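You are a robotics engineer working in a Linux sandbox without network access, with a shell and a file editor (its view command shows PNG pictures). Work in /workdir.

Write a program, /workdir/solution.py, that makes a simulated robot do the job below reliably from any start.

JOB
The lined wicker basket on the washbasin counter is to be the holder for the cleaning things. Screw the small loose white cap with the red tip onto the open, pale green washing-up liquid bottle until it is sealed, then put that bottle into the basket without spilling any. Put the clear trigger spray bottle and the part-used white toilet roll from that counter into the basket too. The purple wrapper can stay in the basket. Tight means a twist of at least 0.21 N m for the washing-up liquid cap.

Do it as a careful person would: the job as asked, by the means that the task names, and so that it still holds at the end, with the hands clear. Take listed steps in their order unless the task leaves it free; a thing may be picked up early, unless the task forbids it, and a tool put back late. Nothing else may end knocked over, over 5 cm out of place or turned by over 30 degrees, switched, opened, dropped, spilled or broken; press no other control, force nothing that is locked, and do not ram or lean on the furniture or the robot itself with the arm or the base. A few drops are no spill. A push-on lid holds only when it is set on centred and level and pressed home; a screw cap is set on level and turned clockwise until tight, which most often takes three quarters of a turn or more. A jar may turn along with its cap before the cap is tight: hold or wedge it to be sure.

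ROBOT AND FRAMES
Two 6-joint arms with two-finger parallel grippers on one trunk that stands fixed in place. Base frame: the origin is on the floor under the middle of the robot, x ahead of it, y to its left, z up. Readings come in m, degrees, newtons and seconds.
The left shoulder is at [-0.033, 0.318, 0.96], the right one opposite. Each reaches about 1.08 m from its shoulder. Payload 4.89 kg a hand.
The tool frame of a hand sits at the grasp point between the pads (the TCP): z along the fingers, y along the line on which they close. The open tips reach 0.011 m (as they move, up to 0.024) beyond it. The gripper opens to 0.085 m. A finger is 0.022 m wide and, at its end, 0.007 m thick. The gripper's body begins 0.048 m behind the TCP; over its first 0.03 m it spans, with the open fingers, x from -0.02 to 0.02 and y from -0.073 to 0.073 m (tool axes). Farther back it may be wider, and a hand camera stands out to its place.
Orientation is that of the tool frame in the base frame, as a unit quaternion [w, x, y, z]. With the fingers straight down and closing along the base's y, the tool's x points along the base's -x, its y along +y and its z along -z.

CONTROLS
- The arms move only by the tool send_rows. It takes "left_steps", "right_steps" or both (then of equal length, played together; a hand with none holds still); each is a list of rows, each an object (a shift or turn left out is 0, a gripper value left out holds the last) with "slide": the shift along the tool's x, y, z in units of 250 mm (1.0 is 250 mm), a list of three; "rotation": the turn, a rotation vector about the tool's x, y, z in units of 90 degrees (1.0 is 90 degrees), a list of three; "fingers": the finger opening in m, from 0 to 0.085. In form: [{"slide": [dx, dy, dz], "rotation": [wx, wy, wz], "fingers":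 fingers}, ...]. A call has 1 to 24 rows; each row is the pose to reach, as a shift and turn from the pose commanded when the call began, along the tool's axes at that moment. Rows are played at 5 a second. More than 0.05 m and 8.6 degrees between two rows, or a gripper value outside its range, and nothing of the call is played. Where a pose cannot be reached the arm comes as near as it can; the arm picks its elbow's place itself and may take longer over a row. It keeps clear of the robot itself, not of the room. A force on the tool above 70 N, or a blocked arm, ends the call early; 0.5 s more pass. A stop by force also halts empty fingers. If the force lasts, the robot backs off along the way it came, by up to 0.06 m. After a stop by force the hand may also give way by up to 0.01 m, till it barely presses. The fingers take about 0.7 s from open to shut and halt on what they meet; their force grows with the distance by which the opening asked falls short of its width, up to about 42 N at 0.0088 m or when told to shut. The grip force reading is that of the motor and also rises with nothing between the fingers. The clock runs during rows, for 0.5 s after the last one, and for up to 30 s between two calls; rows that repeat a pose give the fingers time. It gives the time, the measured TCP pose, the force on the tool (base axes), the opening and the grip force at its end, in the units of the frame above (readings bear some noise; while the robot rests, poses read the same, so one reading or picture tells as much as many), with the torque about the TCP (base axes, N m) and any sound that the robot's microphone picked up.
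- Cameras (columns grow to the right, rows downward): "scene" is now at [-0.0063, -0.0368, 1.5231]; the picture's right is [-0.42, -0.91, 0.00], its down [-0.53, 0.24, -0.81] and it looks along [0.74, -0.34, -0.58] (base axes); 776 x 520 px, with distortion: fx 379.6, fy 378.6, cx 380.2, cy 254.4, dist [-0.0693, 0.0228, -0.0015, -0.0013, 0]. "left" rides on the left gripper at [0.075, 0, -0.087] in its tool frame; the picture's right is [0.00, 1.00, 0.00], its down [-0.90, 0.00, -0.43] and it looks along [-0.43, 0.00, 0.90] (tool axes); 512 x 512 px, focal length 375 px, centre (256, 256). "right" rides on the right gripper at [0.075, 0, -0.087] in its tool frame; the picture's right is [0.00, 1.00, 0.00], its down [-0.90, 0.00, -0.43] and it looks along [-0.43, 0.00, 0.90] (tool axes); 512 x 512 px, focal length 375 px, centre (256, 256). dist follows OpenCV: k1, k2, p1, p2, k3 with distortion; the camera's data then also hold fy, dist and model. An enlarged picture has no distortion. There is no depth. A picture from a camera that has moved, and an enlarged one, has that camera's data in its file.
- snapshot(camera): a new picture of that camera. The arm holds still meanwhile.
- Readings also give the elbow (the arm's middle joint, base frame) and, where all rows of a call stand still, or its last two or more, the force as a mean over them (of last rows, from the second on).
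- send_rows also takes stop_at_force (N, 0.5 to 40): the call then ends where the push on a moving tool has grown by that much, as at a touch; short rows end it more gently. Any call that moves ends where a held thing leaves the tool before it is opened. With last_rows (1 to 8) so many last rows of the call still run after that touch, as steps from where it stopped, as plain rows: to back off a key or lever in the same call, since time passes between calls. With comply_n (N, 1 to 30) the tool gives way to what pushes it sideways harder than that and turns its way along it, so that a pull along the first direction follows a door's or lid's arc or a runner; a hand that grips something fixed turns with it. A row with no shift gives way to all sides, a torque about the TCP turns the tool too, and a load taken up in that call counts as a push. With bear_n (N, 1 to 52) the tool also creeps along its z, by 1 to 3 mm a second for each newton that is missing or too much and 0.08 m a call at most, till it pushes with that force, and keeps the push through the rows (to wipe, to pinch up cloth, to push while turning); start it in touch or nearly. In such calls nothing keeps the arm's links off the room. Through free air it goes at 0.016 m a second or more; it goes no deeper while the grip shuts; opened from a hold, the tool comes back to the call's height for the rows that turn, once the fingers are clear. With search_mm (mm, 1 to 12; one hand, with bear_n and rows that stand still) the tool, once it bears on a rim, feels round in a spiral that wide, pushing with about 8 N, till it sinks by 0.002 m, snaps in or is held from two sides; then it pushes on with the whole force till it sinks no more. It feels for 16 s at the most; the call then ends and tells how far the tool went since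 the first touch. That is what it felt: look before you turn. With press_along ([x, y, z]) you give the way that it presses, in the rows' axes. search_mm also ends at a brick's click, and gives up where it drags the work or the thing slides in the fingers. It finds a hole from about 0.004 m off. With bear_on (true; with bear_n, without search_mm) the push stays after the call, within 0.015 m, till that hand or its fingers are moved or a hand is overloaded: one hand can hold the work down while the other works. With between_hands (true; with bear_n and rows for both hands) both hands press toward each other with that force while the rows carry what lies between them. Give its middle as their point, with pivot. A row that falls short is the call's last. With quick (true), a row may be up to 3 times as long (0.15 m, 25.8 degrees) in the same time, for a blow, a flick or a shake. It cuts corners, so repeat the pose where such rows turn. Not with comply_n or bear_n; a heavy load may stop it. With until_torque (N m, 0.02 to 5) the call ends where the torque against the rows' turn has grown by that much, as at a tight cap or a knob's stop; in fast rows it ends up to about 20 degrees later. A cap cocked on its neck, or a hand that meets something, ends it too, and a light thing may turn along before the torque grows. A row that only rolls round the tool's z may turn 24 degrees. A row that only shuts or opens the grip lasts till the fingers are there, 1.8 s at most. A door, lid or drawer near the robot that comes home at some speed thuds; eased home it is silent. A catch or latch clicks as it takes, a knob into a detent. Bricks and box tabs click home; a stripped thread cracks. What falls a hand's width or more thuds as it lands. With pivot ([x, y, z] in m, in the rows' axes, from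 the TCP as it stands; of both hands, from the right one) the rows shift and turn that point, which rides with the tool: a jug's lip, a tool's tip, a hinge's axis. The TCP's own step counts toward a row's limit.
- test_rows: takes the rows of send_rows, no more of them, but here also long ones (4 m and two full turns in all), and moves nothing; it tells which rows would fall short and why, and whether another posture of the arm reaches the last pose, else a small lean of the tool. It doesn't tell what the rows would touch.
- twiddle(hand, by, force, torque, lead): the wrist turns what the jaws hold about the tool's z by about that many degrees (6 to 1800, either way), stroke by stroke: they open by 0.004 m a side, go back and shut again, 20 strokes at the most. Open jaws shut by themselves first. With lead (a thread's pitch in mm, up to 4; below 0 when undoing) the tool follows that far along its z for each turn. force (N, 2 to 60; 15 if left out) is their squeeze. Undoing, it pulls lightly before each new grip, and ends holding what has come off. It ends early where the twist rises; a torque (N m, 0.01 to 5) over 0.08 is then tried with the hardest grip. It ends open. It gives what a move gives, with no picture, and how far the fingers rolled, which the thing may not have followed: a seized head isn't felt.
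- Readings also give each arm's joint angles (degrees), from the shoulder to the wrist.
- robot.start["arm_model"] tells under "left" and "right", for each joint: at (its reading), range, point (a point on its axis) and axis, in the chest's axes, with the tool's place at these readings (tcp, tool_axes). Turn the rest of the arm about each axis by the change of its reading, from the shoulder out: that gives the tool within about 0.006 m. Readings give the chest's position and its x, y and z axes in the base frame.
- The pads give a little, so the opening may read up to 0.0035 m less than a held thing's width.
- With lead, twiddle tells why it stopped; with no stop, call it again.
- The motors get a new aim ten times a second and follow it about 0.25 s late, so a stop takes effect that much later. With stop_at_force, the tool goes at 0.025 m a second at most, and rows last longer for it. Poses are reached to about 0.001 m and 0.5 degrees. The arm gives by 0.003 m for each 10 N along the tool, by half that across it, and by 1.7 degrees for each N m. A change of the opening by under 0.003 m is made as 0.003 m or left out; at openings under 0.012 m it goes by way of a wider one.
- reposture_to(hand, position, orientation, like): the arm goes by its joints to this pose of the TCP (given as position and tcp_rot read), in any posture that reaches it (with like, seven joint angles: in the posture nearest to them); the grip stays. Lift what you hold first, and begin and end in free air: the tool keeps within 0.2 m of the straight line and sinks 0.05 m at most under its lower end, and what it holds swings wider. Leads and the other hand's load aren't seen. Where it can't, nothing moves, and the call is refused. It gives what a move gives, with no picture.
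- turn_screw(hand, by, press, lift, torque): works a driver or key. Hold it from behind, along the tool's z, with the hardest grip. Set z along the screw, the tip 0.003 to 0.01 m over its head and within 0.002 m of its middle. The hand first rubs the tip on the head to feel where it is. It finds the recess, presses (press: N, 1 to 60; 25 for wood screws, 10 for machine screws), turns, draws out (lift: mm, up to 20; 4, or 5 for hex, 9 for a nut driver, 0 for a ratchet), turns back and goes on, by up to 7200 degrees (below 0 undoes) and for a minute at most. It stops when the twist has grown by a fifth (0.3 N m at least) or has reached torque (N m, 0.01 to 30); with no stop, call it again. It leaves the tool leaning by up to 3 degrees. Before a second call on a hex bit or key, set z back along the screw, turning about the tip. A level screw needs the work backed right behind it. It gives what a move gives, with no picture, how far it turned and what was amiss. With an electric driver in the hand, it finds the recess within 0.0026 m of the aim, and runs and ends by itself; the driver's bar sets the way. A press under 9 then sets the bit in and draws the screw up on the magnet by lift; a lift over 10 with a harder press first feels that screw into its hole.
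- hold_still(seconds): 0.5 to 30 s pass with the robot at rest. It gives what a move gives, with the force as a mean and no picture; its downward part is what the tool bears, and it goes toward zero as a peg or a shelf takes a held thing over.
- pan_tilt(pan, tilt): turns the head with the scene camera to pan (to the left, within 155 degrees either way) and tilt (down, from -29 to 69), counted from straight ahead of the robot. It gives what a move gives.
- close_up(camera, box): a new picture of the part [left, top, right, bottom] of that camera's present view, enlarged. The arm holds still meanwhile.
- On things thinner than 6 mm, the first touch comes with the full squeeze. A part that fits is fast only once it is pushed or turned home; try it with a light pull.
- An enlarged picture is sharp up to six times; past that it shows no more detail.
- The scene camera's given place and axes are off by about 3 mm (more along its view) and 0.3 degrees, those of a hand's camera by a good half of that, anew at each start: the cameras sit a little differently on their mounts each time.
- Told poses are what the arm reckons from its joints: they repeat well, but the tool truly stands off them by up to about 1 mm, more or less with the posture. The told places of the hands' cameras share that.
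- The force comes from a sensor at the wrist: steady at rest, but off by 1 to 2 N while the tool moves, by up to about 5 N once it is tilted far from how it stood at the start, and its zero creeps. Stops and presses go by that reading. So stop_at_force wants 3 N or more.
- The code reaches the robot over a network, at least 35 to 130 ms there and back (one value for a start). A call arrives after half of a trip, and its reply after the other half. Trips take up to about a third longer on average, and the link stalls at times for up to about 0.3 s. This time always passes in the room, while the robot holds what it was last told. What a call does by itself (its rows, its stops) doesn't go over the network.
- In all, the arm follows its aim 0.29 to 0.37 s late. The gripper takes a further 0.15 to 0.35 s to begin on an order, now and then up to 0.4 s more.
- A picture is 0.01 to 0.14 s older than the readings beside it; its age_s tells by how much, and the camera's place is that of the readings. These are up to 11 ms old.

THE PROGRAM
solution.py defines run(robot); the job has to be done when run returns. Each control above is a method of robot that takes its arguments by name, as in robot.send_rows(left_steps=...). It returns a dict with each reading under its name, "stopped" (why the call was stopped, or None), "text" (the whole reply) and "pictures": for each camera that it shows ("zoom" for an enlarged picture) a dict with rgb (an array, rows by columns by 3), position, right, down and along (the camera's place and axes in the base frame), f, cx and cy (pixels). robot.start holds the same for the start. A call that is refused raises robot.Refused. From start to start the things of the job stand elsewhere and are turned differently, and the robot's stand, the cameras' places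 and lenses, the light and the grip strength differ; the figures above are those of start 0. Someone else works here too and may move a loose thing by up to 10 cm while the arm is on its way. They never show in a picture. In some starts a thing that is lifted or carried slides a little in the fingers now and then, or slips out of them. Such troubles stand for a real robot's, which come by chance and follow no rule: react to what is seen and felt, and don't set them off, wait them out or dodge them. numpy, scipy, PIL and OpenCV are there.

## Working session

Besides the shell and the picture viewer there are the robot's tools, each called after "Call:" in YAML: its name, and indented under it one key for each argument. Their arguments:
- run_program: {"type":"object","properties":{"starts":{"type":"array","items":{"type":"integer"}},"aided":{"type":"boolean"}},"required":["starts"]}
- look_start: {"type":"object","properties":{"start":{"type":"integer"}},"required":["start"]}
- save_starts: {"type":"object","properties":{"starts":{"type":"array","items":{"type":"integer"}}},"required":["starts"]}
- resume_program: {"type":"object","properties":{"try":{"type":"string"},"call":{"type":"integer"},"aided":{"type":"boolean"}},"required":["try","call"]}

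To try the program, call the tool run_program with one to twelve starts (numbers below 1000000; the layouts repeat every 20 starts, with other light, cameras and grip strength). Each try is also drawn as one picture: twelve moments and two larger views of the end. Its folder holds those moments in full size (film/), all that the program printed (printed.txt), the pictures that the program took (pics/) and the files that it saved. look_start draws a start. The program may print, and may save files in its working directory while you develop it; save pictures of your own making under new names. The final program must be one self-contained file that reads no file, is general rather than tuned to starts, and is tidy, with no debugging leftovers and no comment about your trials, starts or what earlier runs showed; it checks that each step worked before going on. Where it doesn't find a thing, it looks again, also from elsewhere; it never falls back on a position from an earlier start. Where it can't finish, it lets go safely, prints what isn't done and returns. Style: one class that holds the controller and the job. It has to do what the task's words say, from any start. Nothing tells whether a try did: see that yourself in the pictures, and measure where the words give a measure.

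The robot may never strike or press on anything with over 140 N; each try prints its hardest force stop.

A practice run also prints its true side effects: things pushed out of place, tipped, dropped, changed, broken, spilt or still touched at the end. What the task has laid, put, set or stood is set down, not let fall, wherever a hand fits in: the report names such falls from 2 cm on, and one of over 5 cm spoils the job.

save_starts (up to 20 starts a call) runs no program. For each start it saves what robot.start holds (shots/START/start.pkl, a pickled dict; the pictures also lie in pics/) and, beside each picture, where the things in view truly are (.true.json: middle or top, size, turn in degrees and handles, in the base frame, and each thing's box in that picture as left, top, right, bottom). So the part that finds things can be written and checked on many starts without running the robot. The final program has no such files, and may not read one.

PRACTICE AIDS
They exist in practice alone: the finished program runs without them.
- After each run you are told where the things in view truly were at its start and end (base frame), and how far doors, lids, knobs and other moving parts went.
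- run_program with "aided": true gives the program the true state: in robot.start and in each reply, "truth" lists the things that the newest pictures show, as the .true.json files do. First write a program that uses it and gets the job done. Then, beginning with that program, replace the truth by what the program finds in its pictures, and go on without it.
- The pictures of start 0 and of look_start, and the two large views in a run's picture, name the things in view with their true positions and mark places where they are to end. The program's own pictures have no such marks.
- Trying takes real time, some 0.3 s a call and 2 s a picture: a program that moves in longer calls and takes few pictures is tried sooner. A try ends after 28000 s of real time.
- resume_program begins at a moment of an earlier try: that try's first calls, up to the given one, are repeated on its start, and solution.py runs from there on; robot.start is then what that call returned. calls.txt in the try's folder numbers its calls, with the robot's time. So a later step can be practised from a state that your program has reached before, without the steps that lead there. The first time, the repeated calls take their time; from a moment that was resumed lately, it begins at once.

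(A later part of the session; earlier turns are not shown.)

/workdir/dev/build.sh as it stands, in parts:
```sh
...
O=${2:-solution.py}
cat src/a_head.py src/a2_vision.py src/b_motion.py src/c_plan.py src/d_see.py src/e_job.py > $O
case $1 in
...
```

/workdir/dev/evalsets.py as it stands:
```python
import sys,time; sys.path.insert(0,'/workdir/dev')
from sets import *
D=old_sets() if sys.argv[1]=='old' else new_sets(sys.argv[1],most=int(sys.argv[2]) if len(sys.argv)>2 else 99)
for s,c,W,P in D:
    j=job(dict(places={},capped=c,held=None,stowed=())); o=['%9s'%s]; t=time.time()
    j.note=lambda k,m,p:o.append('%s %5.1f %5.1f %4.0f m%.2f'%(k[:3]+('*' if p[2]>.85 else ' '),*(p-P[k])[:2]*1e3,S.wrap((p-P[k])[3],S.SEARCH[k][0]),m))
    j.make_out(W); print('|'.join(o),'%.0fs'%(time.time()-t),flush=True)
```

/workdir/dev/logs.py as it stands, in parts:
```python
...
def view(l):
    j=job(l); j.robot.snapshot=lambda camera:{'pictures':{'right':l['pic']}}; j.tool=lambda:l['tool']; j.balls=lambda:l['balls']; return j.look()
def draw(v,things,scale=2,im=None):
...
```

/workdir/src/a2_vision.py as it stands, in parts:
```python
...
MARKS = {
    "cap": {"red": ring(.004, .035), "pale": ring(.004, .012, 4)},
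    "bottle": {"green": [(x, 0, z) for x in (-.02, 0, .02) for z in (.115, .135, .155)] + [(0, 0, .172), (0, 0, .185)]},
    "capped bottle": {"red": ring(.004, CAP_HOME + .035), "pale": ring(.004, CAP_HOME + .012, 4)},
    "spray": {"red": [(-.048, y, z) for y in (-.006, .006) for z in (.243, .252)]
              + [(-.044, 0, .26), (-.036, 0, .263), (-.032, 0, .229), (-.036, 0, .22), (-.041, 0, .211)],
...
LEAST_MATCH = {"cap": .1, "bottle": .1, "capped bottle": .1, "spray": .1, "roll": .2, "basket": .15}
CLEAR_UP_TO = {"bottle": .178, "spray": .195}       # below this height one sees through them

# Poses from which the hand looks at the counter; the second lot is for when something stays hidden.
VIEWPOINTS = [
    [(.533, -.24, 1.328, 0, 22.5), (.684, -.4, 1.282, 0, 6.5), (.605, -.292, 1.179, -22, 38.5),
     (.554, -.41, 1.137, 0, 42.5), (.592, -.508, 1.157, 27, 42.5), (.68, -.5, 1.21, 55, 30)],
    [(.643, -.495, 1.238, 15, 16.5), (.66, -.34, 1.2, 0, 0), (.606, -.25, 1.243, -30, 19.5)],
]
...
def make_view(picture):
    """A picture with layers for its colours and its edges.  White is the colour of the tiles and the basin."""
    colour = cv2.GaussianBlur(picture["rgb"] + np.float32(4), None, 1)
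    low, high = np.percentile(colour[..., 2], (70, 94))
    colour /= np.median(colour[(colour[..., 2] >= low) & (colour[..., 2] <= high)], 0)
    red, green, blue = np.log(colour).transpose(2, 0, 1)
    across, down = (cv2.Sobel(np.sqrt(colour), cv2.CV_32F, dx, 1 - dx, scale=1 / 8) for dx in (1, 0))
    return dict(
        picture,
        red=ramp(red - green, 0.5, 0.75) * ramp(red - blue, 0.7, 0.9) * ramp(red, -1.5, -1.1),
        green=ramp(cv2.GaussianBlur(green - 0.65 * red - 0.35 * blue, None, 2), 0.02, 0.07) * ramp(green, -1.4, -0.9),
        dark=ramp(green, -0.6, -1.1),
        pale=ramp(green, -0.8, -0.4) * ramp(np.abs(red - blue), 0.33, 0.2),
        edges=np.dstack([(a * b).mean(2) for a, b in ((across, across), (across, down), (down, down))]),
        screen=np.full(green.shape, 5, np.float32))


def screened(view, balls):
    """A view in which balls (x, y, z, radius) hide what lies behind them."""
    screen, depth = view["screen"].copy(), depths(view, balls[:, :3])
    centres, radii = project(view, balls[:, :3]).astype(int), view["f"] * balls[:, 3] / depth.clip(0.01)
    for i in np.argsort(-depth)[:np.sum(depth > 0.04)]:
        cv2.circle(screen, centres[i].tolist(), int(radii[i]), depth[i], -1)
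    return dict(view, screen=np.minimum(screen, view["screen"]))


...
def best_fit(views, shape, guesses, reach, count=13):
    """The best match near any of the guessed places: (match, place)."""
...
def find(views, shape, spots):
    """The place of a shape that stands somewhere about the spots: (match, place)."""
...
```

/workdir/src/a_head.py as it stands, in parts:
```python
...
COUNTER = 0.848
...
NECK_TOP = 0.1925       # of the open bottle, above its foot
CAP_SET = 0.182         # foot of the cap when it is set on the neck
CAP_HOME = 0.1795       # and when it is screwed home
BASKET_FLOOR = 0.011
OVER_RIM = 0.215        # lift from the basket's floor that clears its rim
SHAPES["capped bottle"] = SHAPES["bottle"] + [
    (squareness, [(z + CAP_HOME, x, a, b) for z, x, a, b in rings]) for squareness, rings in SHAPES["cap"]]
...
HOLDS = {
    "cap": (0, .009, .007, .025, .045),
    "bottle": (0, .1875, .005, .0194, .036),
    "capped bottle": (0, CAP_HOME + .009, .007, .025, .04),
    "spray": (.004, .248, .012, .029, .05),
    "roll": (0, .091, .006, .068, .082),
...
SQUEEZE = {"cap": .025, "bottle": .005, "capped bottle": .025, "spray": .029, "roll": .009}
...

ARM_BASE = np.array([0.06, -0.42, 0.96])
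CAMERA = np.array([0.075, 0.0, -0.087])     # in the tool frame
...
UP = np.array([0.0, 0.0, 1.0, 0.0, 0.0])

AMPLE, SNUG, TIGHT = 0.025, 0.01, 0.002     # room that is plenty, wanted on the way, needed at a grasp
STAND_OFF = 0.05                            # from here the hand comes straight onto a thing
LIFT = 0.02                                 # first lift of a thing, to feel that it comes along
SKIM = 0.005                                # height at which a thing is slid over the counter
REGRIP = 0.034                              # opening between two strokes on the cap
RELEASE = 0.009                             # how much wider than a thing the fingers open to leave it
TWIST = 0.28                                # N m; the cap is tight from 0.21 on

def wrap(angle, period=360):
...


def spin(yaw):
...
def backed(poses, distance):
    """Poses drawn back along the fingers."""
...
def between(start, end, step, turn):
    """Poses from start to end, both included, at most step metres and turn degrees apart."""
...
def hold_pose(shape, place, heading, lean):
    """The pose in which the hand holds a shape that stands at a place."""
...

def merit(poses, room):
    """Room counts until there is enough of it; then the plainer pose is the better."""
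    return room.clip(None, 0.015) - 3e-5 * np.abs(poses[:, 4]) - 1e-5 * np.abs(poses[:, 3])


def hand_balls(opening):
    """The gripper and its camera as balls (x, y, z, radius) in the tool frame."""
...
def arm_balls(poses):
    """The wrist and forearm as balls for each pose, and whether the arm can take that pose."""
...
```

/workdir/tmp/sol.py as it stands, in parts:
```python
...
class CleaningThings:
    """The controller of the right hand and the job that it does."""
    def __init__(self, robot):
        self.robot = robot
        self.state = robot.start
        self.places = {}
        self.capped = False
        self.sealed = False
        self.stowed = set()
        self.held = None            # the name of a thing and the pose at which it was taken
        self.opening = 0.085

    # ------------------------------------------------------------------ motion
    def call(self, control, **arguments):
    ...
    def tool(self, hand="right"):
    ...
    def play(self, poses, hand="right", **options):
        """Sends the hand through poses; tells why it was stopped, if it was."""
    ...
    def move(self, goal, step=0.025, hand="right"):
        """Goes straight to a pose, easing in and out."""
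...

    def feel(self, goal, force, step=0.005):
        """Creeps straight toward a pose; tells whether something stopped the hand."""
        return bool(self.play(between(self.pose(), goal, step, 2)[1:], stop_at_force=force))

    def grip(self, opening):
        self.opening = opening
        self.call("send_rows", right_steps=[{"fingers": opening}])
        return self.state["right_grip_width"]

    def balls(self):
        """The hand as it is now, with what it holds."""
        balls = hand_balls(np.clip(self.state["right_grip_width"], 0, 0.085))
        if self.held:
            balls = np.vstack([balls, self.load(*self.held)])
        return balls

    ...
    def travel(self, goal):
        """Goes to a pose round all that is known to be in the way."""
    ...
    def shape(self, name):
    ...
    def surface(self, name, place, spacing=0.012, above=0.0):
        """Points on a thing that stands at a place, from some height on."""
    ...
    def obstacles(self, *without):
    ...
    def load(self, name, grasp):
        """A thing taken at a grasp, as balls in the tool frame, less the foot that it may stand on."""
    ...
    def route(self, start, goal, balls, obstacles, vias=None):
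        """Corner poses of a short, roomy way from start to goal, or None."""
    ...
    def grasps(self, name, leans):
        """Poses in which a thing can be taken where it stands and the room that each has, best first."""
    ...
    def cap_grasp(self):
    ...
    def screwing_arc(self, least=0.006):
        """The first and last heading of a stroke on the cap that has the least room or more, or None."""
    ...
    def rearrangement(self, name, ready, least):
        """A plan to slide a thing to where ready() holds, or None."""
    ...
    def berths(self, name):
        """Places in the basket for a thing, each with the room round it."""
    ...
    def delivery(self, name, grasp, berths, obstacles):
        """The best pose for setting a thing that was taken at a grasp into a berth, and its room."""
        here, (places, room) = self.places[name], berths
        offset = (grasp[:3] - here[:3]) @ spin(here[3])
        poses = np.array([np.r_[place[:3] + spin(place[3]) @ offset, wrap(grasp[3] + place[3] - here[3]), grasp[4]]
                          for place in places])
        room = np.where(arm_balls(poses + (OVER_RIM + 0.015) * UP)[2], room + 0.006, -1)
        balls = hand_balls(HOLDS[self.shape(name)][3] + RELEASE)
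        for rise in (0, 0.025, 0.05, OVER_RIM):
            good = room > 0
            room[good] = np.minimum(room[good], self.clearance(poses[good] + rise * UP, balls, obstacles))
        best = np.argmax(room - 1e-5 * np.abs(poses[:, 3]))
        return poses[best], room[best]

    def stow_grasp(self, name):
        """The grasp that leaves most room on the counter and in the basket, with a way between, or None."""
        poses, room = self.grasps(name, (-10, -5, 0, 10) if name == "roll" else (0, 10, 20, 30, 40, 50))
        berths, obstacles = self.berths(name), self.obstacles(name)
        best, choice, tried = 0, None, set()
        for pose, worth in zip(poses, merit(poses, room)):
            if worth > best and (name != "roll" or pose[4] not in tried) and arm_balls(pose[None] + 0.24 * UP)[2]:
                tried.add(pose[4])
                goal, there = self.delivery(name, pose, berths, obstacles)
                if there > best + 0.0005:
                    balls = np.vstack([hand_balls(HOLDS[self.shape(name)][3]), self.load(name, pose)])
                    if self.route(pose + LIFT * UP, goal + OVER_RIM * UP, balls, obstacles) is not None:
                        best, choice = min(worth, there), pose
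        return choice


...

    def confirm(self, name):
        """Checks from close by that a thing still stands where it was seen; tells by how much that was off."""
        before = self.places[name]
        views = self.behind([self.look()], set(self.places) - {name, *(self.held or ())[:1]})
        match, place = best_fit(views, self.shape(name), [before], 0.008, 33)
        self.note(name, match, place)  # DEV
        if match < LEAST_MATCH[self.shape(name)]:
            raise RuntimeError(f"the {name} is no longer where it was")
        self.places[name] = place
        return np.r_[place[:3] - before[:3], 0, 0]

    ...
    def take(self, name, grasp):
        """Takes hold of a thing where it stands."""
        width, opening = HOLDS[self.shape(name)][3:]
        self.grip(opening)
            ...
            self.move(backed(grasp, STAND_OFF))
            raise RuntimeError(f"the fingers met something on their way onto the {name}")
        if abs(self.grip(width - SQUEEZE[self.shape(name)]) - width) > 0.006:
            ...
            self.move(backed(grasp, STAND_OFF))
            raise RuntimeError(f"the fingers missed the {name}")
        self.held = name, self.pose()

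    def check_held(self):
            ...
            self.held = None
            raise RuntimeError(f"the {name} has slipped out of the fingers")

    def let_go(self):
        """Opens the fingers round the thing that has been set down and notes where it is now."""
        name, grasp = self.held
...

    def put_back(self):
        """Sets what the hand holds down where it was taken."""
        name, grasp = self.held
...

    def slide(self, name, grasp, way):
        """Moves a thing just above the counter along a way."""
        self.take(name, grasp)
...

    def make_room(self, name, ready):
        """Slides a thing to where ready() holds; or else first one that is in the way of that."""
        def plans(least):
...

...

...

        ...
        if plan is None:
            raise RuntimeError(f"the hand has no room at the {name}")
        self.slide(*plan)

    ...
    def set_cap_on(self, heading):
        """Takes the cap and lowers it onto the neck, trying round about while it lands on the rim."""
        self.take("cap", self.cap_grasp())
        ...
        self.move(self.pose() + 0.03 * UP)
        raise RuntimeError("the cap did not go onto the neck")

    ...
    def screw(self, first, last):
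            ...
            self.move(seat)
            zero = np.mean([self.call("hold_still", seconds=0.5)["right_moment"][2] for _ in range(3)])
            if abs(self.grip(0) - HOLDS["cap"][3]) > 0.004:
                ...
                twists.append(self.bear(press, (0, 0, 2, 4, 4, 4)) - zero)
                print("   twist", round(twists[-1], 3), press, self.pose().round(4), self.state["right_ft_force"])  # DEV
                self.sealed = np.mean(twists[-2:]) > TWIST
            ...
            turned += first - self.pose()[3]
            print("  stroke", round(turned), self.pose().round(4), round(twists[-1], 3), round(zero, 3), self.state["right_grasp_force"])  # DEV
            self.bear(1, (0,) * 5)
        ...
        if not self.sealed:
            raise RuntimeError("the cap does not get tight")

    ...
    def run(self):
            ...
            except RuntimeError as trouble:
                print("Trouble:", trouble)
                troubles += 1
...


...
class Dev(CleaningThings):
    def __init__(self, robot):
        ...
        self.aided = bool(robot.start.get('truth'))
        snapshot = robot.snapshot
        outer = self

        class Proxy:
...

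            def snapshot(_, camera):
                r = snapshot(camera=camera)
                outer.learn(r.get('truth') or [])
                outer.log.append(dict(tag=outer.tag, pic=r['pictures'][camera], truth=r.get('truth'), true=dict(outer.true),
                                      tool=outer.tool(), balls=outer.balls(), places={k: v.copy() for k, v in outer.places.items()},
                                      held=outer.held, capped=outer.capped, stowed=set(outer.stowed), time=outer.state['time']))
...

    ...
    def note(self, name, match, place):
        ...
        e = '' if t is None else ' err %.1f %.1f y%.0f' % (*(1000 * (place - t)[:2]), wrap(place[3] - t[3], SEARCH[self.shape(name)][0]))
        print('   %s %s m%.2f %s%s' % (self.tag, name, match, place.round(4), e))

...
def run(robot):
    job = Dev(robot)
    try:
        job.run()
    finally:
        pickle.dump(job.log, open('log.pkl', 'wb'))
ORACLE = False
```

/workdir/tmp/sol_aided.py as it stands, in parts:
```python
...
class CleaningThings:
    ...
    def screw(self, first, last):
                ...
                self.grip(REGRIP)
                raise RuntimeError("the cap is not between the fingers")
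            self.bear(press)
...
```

View /workdir/tmp/a.png

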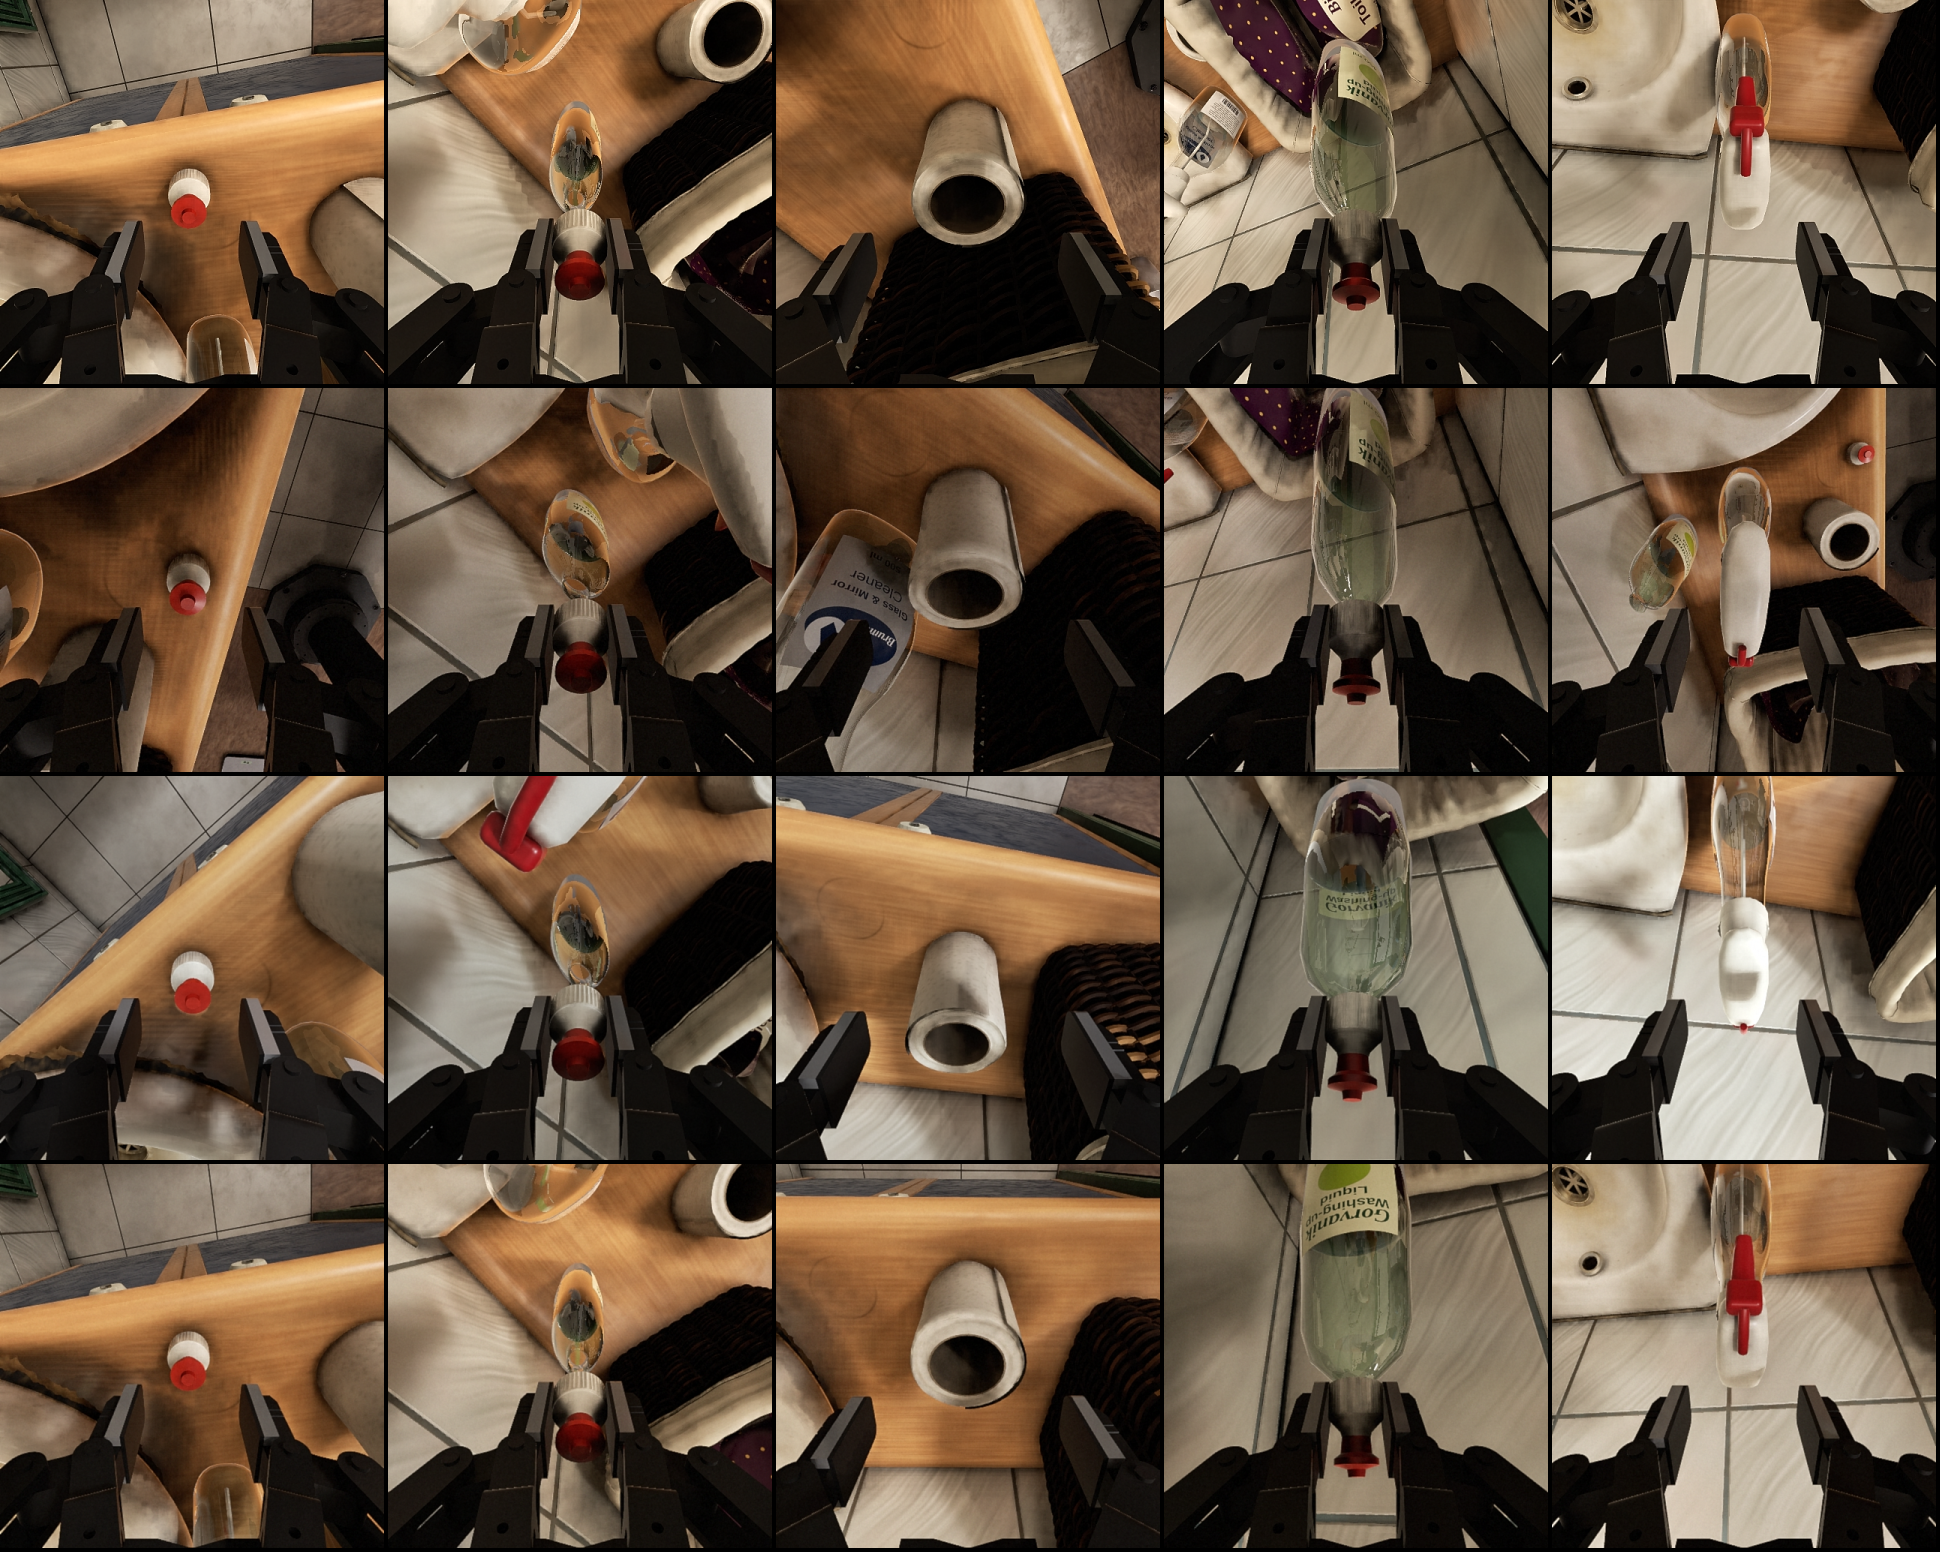

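```bash
cd /workdir && python3 - <<'E'
s=open('src/a2_vision.py').read()
s=s.replace('''    low, high = np.percentile(colour[..., 2], (70, 94))
    colour /= np.median(colour[(colour[..., 2] >= low) & (colour[..., 2] <= high)], 0)
''','''    colour /= np.median(colour[colour[..., 2] > 0.7 * np.percentile(colour[..., 2], 98)], 0)
''')
s=s.replace('''def screened(view, balls):
    """A view in which balls (x, y, z, radius) hide what lies behind them."""''','''def screened(view, balls, red=False):
    """A view in which balls (x, y, z, radius) hide what lies behind them; red ones also claim the red there."""''')
s=s.replace('''    return dict(view, screen=np.minimum(screen, view["screen"]))''','''    return dict(view, screen=np.minimum(screen, view["screen"]),
                red=view["red"] * (screen == view["screen"]) if red else view["red"])''')
open('src/a2_vision.py','w').write(s)

s=open('src/a_head.py').read()
s=s.replace('''def merit(''','''def carried(place, grasp, places):
    """The poses that bring a thing, taken in its place at a grasp, to other places."""
    offset = (grasp[:3] - place[:3]) @ spin(place[3])
    return np.array([np.r_[new[:3] + spin(new[3]) @ offset, wrap(grasp[3] + new[3] - place[3]), grasp[4]]
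                     for new in places])


def merit(''')
s=s.replace('''AMPLE, SNUG''','''PARKED = np.array([0.3, 0.07, 1.15, 0, 0])  # pose of the left hand while it waits
MEETING = np.array([0.59, -0.36, 1.09, -45])    # place where the left hand holds the bottle for the last twist

AMPLE, SNUG''')
s=s.replace("TWIST = 0.28 ","TWIST = 0.3  ")
open('src/a_head.py','w').write(s)

s=open('src/c_plan.py').read()
s=s.replace('''        here, (places, room) = self.places[name], berths
        offset = (grasp[:3] - here[:3]) @ spin(here[3])
        poses = np.array([np.r_[place[:3] + spin(place[3]) @ offset, wrap(grasp[3] + place[3] - here[3]), grasp[4]]
                          for place in places])
''','''        places, room = berths
        poses = carried(self.places[name], grasp, places)
''')
s=s.replace('''                goal, there = self.delivery(name, pose, berths, obstacles)
                if there > best + 0.0005:
                    balls = np.vstack([hand_balls(HOLDS[self.shape(name)][3]), self.load(name, pose)])
                    if self.route(pose + LIFT * UP, goal + OVER_RIM * UP, balls, obstacles) is not None:
                        best, choice = min(worth, there), pose
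        return choice
''','''                goal, there = self.delivery(name, pose, berths, obstacles)
                if there > best + 0.0005:
                    balls = np.vstack([hand_balls(HOLDS[self.shape(name)][3]), self.load(name, pose)])
                    if self.route(pose + LIFT * UP, goal + OVER_RIM * UP, balls, obstacles) is not None:
                        best, choice = min(worth, there), pose
        return choice
''')
open('src/c_plan.py','w').write(s)

s=open('src/b_motion.py').read()
a=s.index('    def feel(');b=s.index('    def balls(')
s=s[:a]+'''    def feel(self, goal, force, step=0.005, hand="right"):
        """Creeps straight toward a pose; tells whether something stopped the hand."""
        return bool(self.play(between(self.pose(hand), goal, step, 2)[1:], hand, stop_at_force=force))

    def grip(self, opening, hand="right"):
        """Sets the fingers; tells whether they have stopped on something."""
        self.openings[hand] = opening
        self.call("send_rows", **{hand + "_steps": [{"fingers": opening}]})
        return self.gripping(hand)

    def gripping(self, hand="right"):
        return self.state[hand + "_grip_width"] > max(self.openings[hand] + 0.0006, 0.014)

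'''+s[b:]
s=s.replace("        self.opening = 0.085\n",'        self.openings = {"left": 0.085, "right": 0.085}\n')
s=s.replace('''        self.capped = False
        self.sealed = False
''','''        self.capped = False         # the cap sits on the neck,
        self.run_down = False       # is screwed down as far as the bottle stands still for it,
        self.sealed = False         # and is tight
''')
open('src/b_motion.py','w').write(s)
E
cat > src/d_see.py <<'E'

    # ------------------------------------------------------------------ seeing

    def look(self, camera="right"):
        """A view from the right hand or an enlarged one from the head, less what the arm and its load hide."""
        if camera == "right":
            picture = self.robot.snapshot(camera=camera)["pictures"][camera]
        else:
            picture = self.robot.close_up(camera=camera, box=HEAD_BOX)["pictures"]["zoom"]
        (position, axes), balls = self.tool(), self.balls()
        centres, radii, _ = arm_balls(self.pose()[None])
        return screened(make_view(picture), np.column_stack([np.vstack([balls[:, :3] @ axes.T + position, centres[0]]),
                                                             np.r_[balls[:, 3].clip(0.006), radii] + 0.002]))

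    def behind(self, views, names):
        """The views less what some things hide."""
        for name in names:
            points = self.surface(name, self.places[name], 0.005, CLEAR_UP_TO.get(name, 0))
            balls = np.column_stack([points, np.full(len(points), 0.005)])
            views = [screened(view, balls, "red" in MARKS[self.shape(name)]) for view in views]
        return views

    def in_basket(self, points):
        basket = self.places["basket"]
        return (np.abs((points - basket[:3]) @ spin(basket[3]))[..., :2] < (0.1, 0.08)).all(-1)

    def make_out(self, views):
        """Finds the things in the views, on the counter or in the basket; tells which are missing."""
        spots, missing = SPOTS.copy(), []
        for name in ("basket", "roll", "bottle", "spray", "cap")[:4 if self.capped else 5]:
            match, place = find(views, self.shape(name), spots)
            self.note(name, match, place)  # DEV
            if match < LEAST_MATCH[self.shape(name)]:
                missing.append(name)
                continue
            self.places[name] = place
            views = self.behind(views, [name])
            if name == "basket":
                place[3] = wrap(place[3], 180)
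                spots[self.in_basket(spots), 2] += BASKET_FLOOR
        return missing

    def survey(self):
        """Looks at the counter from several sides, and from more if something is missing."""
        views = []
        for poses in VIEWPOINTS:
            for pose in poses:
                self.travel(np.array(pose, float))
                views.append(self.look())
            missing = self.make_out(views)
            if not missing:
                break
        if set(missing) - self.stowed:
            raise RuntimeError(f"the {' and the '.join(missing)} cannot be seen")
        self.stowed = {name for name in STOWAGE if self.in_basket(self.places[name][:3])}

    def confirm(self, name):
        """Checks from close by that a thing still stands where it was seen; tells by how much that was off."""
        before = self.places[name]
        views = self.behind([self.look()], set(self.places) - {name, *(self.held or ())[:1]})
        match, place = best_fit(views, self.shape(name), [before], 0.008, 33)
        self.note(name, match, place)  # DEV
        if match < LEAST_MATCH[self.shape(name)]:
            raise RuntimeError(f"the {name} is no longer where it was")
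        self.places[name] = place
        return np.r_[place[:3] - before[:3], 0, 0]

    def confirm_basket(self):
        """Checks from the head that the basket has stayed in its place."""
        match, place = find([self.look("scene")], "basket", SPOTS)
        self.note("basket", match, place)  # DEV
        if match > LEAST_MATCH["basket"] and np.linalg.norm(place[:3] - self.places["basket"][:3]) > 0.02:
            self.places["basket"] = place
            raise RuntimeError("the basket is no longer where it was")

    def note(self, *a):  # DEV
        pass  # DEV
E
cat > src/e_job.py <<'E'

    # ------------------------------------------------------------------ handling

    def take(self, name, grasp):
        """Takes hold of a thing where it stands."""
        width, opening = HOLDS[self.shape(name)][3:]
        self.grip(opening)
        self.travel(backed(grasp, STAND_OFF))
        grasp = grasp + self.confirm(name)
        self.move(backed(grasp, STAND_OFF - 0.005))
        if self.feel(grasp, 5):
            self.move(backed(grasp, STAND_OFF))
            raise RuntimeError(f"the fingers met something on their way onto the {name}")
        if not self.grip(width - SQUEEZE[self.shape(name)]) or self.state["right_grip_width"] > width + 0.005:
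            self.grip(opening)
            self.move(backed(grasp, STAND_OFF))
            raise RuntimeError(f"the fingers missed the {name}")
        self.held = name, self.pose()
        print("  took", name, self.state["time"], self.state["right_grip_width"], self.state["right_grasp_force"], self.state["right_ft_force"])  # DEV

    def check_held(self):
        if not self.gripping():
            name, self.held = self.held[0], None
            raise RuntimeError(f"the {name} has slipped out of the fingers")

    def let_go(self):
        """Opens the fingers round the thing that has been set down and notes where it is now."""
        name, grasp = self.held
        pose, place = self.pose(), self.places[name]
        turn = pose[3] - grasp[3]
        self.places[name] = np.r_[pose[:3] + spin(turn) @ (place[:3] - grasp[:3]), place[3] + turn]
        self.grip(HOLDS[self.shape(name)][3] + RELEASE)
        self.held = None

    def put_back(self):
        """Sets what the hand holds down where it was taken."""
        name, grasp = self.held
        self.check_held()
        self.travel(grasp + LIFT * UP)
        self.feel(grasp - 0.004 * UP, 3, 0.003)
        self.let_go()
        self.move(backed(self.pose(), STAND_OFF))

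    def slide(self, name, grasp, way):
        """Moves a thing just above the counter along a way."""
        self.take(name, grasp)
        way = way + (self.held[1] - grasp)
        for corner in way:
            self.move(corner, 0.008)
            self.check_held()
        self.feel(way[-1] - (SKIM + 0.003) * UP, 3, 0.002)
        self.let_go()
        self.grip(HOLDS[self.shape(name)][4])
        self.move(backed(self.pose(), STAND_OFF))

    def make_room(self, name, ready):
        """Slides a thing to where ready() holds; or else first one that is in the way of that."""
        def plans(least):
            yield self.rearrangement(name, ready, least)
            for other in ("spray", "roll", "bottle"):
                if other != name and other not in self.stowed:
                    place = self.places.pop(other)
                    in_the_way = opens_up(least)
                    self.places[other] = place
                    if in_the_way:
                        yield self.rearrangement(other, lambda: spares_cap() and opens_up(least), least)

        def opens_up(least):
            return ready() or self.rearrangement(name, ready, least)

        def spares_cap():
            return self.capped or name == "cap" or self.cap_grasp() is not None

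        plan = next(filter(None, itertools.chain(plans(0.008), plans(0.003))), None)
        if plan is None:
            raise RuntimeError(f"the hand has no room at the {name}")
        self.slide(*plan)

    # ------------------------------------------------------------------ the job

    def set_cap_on(self, heading):
        """Takes the cap and lowers it onto the neck, trying round about while it lands on the rim."""
        self.take("cap", self.cap_grasp())
        self.move(self.pose() + 0.03 * UP)
        height = self.held[1][2] - COUNTER
        over = np.r_[self.places["bottle"][:2], COUNTER + height + NECK_TOP, heading, 0]
        self.travel(over + 0.055 * UP)
        self.check_held()
        over += self.confirm("bottle")
        self.move(over + 0.005 * UP)
        for tap in range(80):
            aim = over + 0.00075 * np.sqrt(tap) * np.r_[spin(137.5 * tap)[:, 0], 0, 0]
            self.play([self.pose() + 0.003 * UP, aim + 0.003 * UP] if tap else [aim + 0.003 * UP])
            if not self.feel(aim - (NECK_TOP - CAP_SET + 0.005) * UP, 3, 0.002):
                break
            self.check_held()
            if self.pose()[2] < over[2] - 0.004:
                print("  taps", tap + 1, (self.pose() - over)[:3].round(4), self.pose())  # DEV
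                self.places["bottle"][:2] = self.pose()[:2]
                del self.places["cap"]
                self.capped, self.held = True, None
                return
        self.move(self.pose() + 0.03 * UP)
        raise RuntimeError("the cap did not go onto the neck")

    def bear(self, press, turns=(0, 0, 0), **options):
        """Presses on the cap and turns it clockwise through the given angles; tells what stopped that."""
        pose = self.pose()
        return self.play([np.r_[pose[:3], pose[3] - turn, 0] for turn in turns], bear_n=press, **options)

    def screw_down(self, first, last):
        """Turns the cap in strokes between two headings until it begins to bite or the bottle to walk.
        The press on the cap keeps the bottle from turning along."""
        start = self.places["bottle"].copy()
        for turned in range(0, 480, first - last):
            self.grip(REGRIP)
            foot = max(CAP_SET - 0.003 * turned / 360, CAP_HOME)
            self.move(hold_pose("cap", self.places["bottle"] + (0, 0, foot, 0), first, 0))
            on_cap = self.grip(0) and abs(self.state["right_grip_width"] - HOLDS["cap"][3]) < 0.004
            if not on_cap:
                break
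            self.bear(16)
            bites = self.bear(16, np.arange(5, first - last + 1, 5), until_torque=0.09)
            print("  stroke", round(turned + first - self.pose()[3]), self.pose().round(4), bool(bites), self.state["right_grasp_force"])  # DEV
            self.bear(1, (0,) * 5)
            self.places["bottle"][:2] = self.pose()[:2]
            if bites or np.linalg.norm(self.places["bottle"] - start) > 0.006:
                break
        self.grip(HOLDS["capped bottle"][4])
        self.move(backed(self.pose(), STAND_OFF))
        if not on_cap:
            raise RuntimeError("the cap is not between the fingers")
        self.run_down = True

    def screw_on(self):
        if not self.capped and self.cap_grasp() is None:
            return self.make_room("cap", lambda: self.cap_grasp() is not None)
        arc = self.screwing_arc()
        print("  arc", arc)  # DEV
        if arc is None:
            return self.make_room("bottle", lambda: self.screwing_arc(0.01))
        if not self.capped:
            self.set_cap_on(arc[0])
        else:
            self.grip(REGRIP)
            self.travel(hold_pose("cap", self.places["bottle"] + (0, 0, CAP_SET + STAND_OFF, 0), arc[0], 0))
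            self.confirm("bottle")
        self.screw_down(*arc)

    def twists(self):
        """What each wrist feels about the upright through the meeting place."""
        return np.array([self.state[hand + "_moment"][2] + np.cross(self.tool(hand)[0] - MEETING[:3],
                         self.state[hand + "_ft_force"])[2] for hand in ("right", "left")])

    def tighten(self):
        """Gives the body of the bottle to the left hand and twists the cap tight with the right."""
        place, grasp = self.places["bottle"], self.held[1]
        yaw = MEETING[3] + 180 * (abs(wrap(grasp[3] - place[3] + MEETING[3] - 20)) > 90)
        stroke = carried(place, grasp, [np.r_[MEETING[:3], yaw - turn] for turn in range(0, 46, 3)])
        body = np.r_[MEETING + (0, 0, 0.075, 0), 90]
        self.travel(stroke[0])
        self.check_held()
        self.move(backed(body, 0.1), hand="left")
        zero = np.mean([self.call("hold_still", seconds=0.5) and self.twists() for _ in range(3)], 0)
        print("  zero", zero, self.state["right_ft_force"], self.state["left_ft_force"], self.pose(), self.pose("left"))  # DEV
        if self.feel(backed(body, 0.004), 5, hand="left") or not self.grip(0.041, "left"):
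            raise RuntimeError("the left hand did not get hold of the bottle")
        print("  left", self.state["left_grip_width"], self.state["left_grasp_force"], self.twists() - zero, self.state["right_ft_force"], self.state["left_ft_force"])  # DEV
        for pose in itertools.islice(itertools.cycle(stroke), 1, 150):
            if np.array_equal(pose, stroke[0]):
                self.grip(REGRIP)
                self.move(pose)
                self.grip(0)
            self.play([pose] * 2)
            self.check_held()
            twist = np.abs(self.twists() - zero)
            print("   twist", (self.twists() - zero).round(3), self.pose()[3].round(1), self.state["right_ft_force"], self.state["left_grip_width"])  # DEV
            if twist.mean() > TWIST and twist.min() > 0.8 * TWIST:
                self.sealed = True
                break
        place[3] += stroke[0, 3] - self.pose()[3]
        self.park()
        if not self.sealed:
            raise RuntimeError("the cap does not get tight")

    def park(self):
        """Takes the left hand off the bottle, if it is there, and out of the way."""
        if self.pose("left")[4] > 80:
            self.grip(0.085, "left")
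            self.move(backed(self.pose("left"), 0.1), hand="left")
        if np.linalg.norm(self.pose("left")[:3] - PARKED[:3]) > 0.01:
            self.move(PARKED, hand="left")

    def stow(self, name):
        grasp = self.stow_grasp(name)
        print("  grasp", name, grasp)  # DEV
        if grasp is None:
            return self.make_room(name, lambda: len(self.grasps(name, (10, 30))[0]) and self.stow_grasp(name) is not None)
        self.take(name, grasp)
        self.move(self.pose() + LIFT * UP, 0.008)
        print("  lifted", self.state["right_grip_width"], self.state["right_grasp_force"], self.state["right_ft_force"])  # DEV
        self.check_held()
        if name == "bottle" and not self.sealed:
            self.tighten()
        goal, room = self.delivery(name, self.held[1], self.berths(name), self.obstacles(name))
        print("  goal", round(room, 4), goal)  # DEV
        self.travel(goal + OVER_RIM * UP)
        self.check_held()
        self.confirm_basket()
        self.feel(goal - (0 if name == "roll" else 0.006) * UP, 5)
        print("  down", self.pose() - goal, self.state["right_ft_force"], self.state["right_grip_width"])  # DEV
        self.check_held()
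        if self.pose()[2] > goal[2] + 0.018:
            self.move(goal + OVER_RIM * UP, 0.012)
            raise RuntimeError(f"the {name} was held up on its way into the basket")
        self.let_go()
        self.stowed.add(name)
        self.move(self.pose() + 0.06 * UP, 0.008)

    def undone(self):
        steps = [] if self.sealed else ["the cap is not screwed tight"]
        return steps + [f"the {name} is not in the basket" for name in STOWAGE if name not in self.stowed]

    def run(self):
        self.call("pan_tilt", pan=-17, tilt=38)
        troubles = 0
        for _ in range(30):
            try:
                self.park()
                if self.held:
                    self.put_back()
                self.survey()
                if not self.undone() or troubles > 5:
                    break
                if not self.run_down:
                    self.screw_on()
                else:
                    self.stow(next(name for name in STOWAGE if name not in self.stowed))
            except (RuntimeError, self.robot.Refused) as trouble:
                print("Trouble:", trouble, self.state["time"], self.pose().round(3))
                troubles += 1
                if troubles > 8:
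                    break
        print("Not done: " + "; ".join(self.undone()) if self.undone() else "Done.")


def run(robot):
    CleaningThings(robot).run()
E
python3 - <<'E'
s=open('/workdir/src/a2_vision.py').read()
s=s.replace('''# Poses from which''','''SPOTS = np.array([(x, y, COUNTER) for x in np.arange(0.58, 0.89, 0.006) for y in np.arange(-0.57, -0.09, 0.006)])
HEAD_BOX = [258, 150, 518, 370]                     # the part of the head's picture that holds the counter

# Poses from which''')
open('/workdir/src/a2_vision.py','w').write(s)
s=open('/workdir/src/a_head.py').read()
s=s.replace('''ARM_BASE = ''','''STOWAGE = ("bottle", "spray", "roll")

ARM_BASE = ''',1)
open('/workdir/src/a_head.py','w').write(s)
s=open('/workdir/src/z_dev.py').read()
s=s.replace("        snapshot = robot.snapshot\n","")
s=s.replace('''            def snapshot(_, camera):
                r = snapshot(camera=camera)
''','''            def close_up(_, camera, box):
                return _.keep(robot.close_up(camera=camera, box=box), 'zoom')

            def snapshot(_, camera):
                return _.keep(robot.snapshot(camera=camera), camera)

            def keep(_, r, camera):
''')
s=s.replace("tool=outer.tool(),","tool=outer.tool(), pose=outer.pose(),")
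s=s.replace('''    def confirm(self, name):''','''    def confirm_basket(self):
        self.tag = 'head'
        super().confirm_basket()

    def confirm(self, name):''')
s=s.replace("print('   %s %s m%.2f %s%s' % (self.tag, name, match, place.round(4), e))","print('   %s %s m%.2f %s%s' % (self.tag, name, match, place[:2].round(3), e))")
s=s.replace('''    job = Dev(robot)
    try:
        job.run()
    finally:
''','''    import builtins, io
    out, real = open('full.txt', 'w'), builtins.print
    def both(*a, **k):
        real(*a, **k, file=out)
        if str(a[0]).strip().startswith(('Trouble', 'OVERRIDE', 'VISION', 'TILT', 'Done', 'Not done', 'taps')): real(*a, **k)
    globals()['print'] = both
    job = Dev(robot)
    try:
        job.run()
    finally:
        out.close()
''')
open('/workdir/src/z_dev.py','w').write(s)
s=open('/workdir/dev/logs.py').read()
s=s.replace("j.tool=lambda:l['tool'];","j.robot.close_up=lambda camera,box:{'pictures':{'zoom':l['pic']}}; j.tool=lambda hand='right':l['tool'];").replace("return j.look()","return j.look('scene' if l.get('tag')=='head' else 'right')")
open('/workdir/dev/logs.py','w').write(s)
E
dev/build.sh oracle; dev/build.sh dev tmp/sol.py; export OMP_NUM_THREADS=1; (python3 dev/evalsets.py old > tmp/t1.txt & python3 dev/evalsets.py '020_start20[25]' > tmp/t2.txt; wait); cat tmp/t1.txt tmp/t2.txt
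```

```text
      104|bas   -3.3  -2.1    2 m0.45|rol   -3.5   0.5    0 m0.71|bot   -2.9   0.4    4 m0.35|spr   -1.7   0.1    1 m0.27|cap   -3.0   1.0   -0 m0.36 9s
     1054|bas    2.9  -2.9    0 m0.50|rol    1.8  -2.3    0 m0.75|bot    3.0  -1.3  -12 m0.27|spr    0.3  -0.7   -1 m0.52|cap    2.2  -2.4   -0 m0.38 9s
       20|bas   -1.9   0.1    2 m0.47|rol   -3.0   1.5    0 m0.67|bot   -4.4   2.7   -5 m0.40|spr   -2.2   1.5    1 m0.38|cap   -3.5   4.0    0 m0.36 8s
     2026|bas    0.5   2.3    1 m0.43|rol   -1.3   2.0   -0 m0.82|bot    1.4   0.0   -2 m0.37|spr    2.3   0.8   -2 m0.30|cap   -1.5   1.7    0 m0.41 8s
     3047|bas    1.0  -0.9   -1 m0.44|rol   -1.0  -1.0   -0 m0.79|bot    1.3   0.0   -7 m0.30|spr   -0.2  -0.1    0 m0.44|cap   -2.0  -1.0   -0 m0.37 8s
    31417|bas   -2.6   1.1    0 m0.40|rol   -1.8   0.8    0 m0.69|bot   -2.4   2.3   -5 m0.41|spr   -0.9   1.9    1 m0.28|cap   -2.0   2.8    0 m0.37 8s
       41|bas    0.2  -1.1    0 m0.50|rol   -1.3  -0.0    0 m0.76|bot   -2.3   0.0    6 m0.33|spr    0.1   1.3    0 m0.48|cap   -1.2   0.5   -0 m0.40 8s
    50089|bas    4.4   1.0    0 m0.48|rol    3.0   1.6    0 m0.76|bot   -1.9   1.3   -7 m0.45|spr    3.8   1.3    1 m0.27|cap    3.2   0.8    0 m0.31 8s
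       62|bas   -0.4  -1.2    1 m0.45|rol   -1.0  -0.7   -0 m0.77|bot    0.7  -1.4    4 m0.34|spr    2.2  -0.2   -2 m0.27|cap   -1.7   0.3   -0 m0.41 9s
   700031|bas    0.7  -1.1    0 m0.49|rol   -0.4   2.0   -0 m0.64|bot   -1.1   0.7   -5 m0.49|spr    1.6   1.3    1 m0.25|cap    1.0   1.5   -0 m0.37 8s
       83|bas    1.5   0.0    0 m0.45|rol    0.5   0.8   -0 m0.80|bot    1.1   1.3   -1 m0.47|spr    1.7   0.1   -1 m0.41|cap    1.5   0.5   -0 m0.40 8s
   999999|bas    0.5  -1.1    0 m0.50|rol    0.7  -0.9   -0 m0.76|bot    0.8  -0.7   -6 m0.50|spr    3.9  -1.7   -1 m0.24|cap    0.0  -2.0    0 m0.33 8s
   202..0|bas    0.2  -0.3   -0 m0.45|rol   -1.6   0.1   -0 m0.82|bot    0.1  -1.4    0 m0.34|spr    1.7  -1.1    1 m0.29|cap   -2.5   0.0   -0 m0.39 8s
   202.12|bas    0.2  -0.3   -0 m0.45|rol   -1.3   0.2    0 m0.82|bot    1.6   1.0    4 m0.46|spr    2.0  -0.0   -3 m0.22|cap   -2.5   0.0    0 m0.41 9s
   202.19|bas    1.1   0.0   -0 m0.45|rol   -1.2   0.5   -0 m0.82|bot    1.0   0.5  -13 m0.50|spr    0.8   0.6    0 m0.22 10s
   202.29|bas    0.5  -0.6   -0 m0.44|rol   -1.3   0.5   -0 m0.81|bot*   1.3   3.1    5 m0.49|spr    1.5  -0.2    0 m0.24 9s
   202.36|bas    0.2  -0.3   -0 m0.40|rol   -1.3   0.5    0 m0.83|bot*   0.4   3.9    5 m0.47|spr*   3.1   2.4   -1 m0.20 9s
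   202.42|bas   -0.4  -0.9   -0 m0.41|rol   -0.3   0.0    0 m0.78|bot*   0.5   4.5    1 m0.49|spr*   3.8   0.6    2 m0.20 9s
   205..0|bas   -0.4  -2.6    0 m0.46|rol   -0.5  -1.8   -0 m0.77|bot   -2.4  -1.7   -5 m0.41|spr    0.1  -2.6    1 m0.29|cap   -2.5  -1.7   -0 m0.39 8s
   205..7|bas    0.5  -2.3    0 m0.47|rol   -0.3  -1.9    0 m0.76|bot   -2.0  -2.8   -5 m0.35|spr    1.2  -2.6   -1 m0.23 11s
   205.16|bas    0.2  -2.6    0 m0.46|rol    0.0  -1.9    0 m0.77|bot   -0.5  -3.5   -5 m0.46|spr    1.8  -2.6   -1 m0.23 10s
   205.24|bas   -0.4  -2.6    0 m0.46|rol   -0.2  -1.9   -0 m0.77|bot   -1.8  -2.2   -7 m0.29|spr    1.3  -3.3    2 m0.23 10s
   205.34|bas    0.5  -2.6    0 m0.44|rol   -0.2  -1.8    0 m0.77|bot*   0.9  -0.8    2 m0.51|spr   -0.5  -3.6   -1 m0.19 9s
   205.41|bas   -0.1  -2.9    0 m0.43|rol   -0.2  -1.2    0 m0.78|bot*   1.0  -1.0    2 m0.50|spr*   3.5  -1.3    0 m0.28 9s
   205.47|bas   -0.4  -2.6    0 m0.44|rol   -1.1  -1.7    0 m0.72|bot*   1.0  -1.5    2 m0.49|spr*   3.5  -1.4    0 m0.28 9s
```

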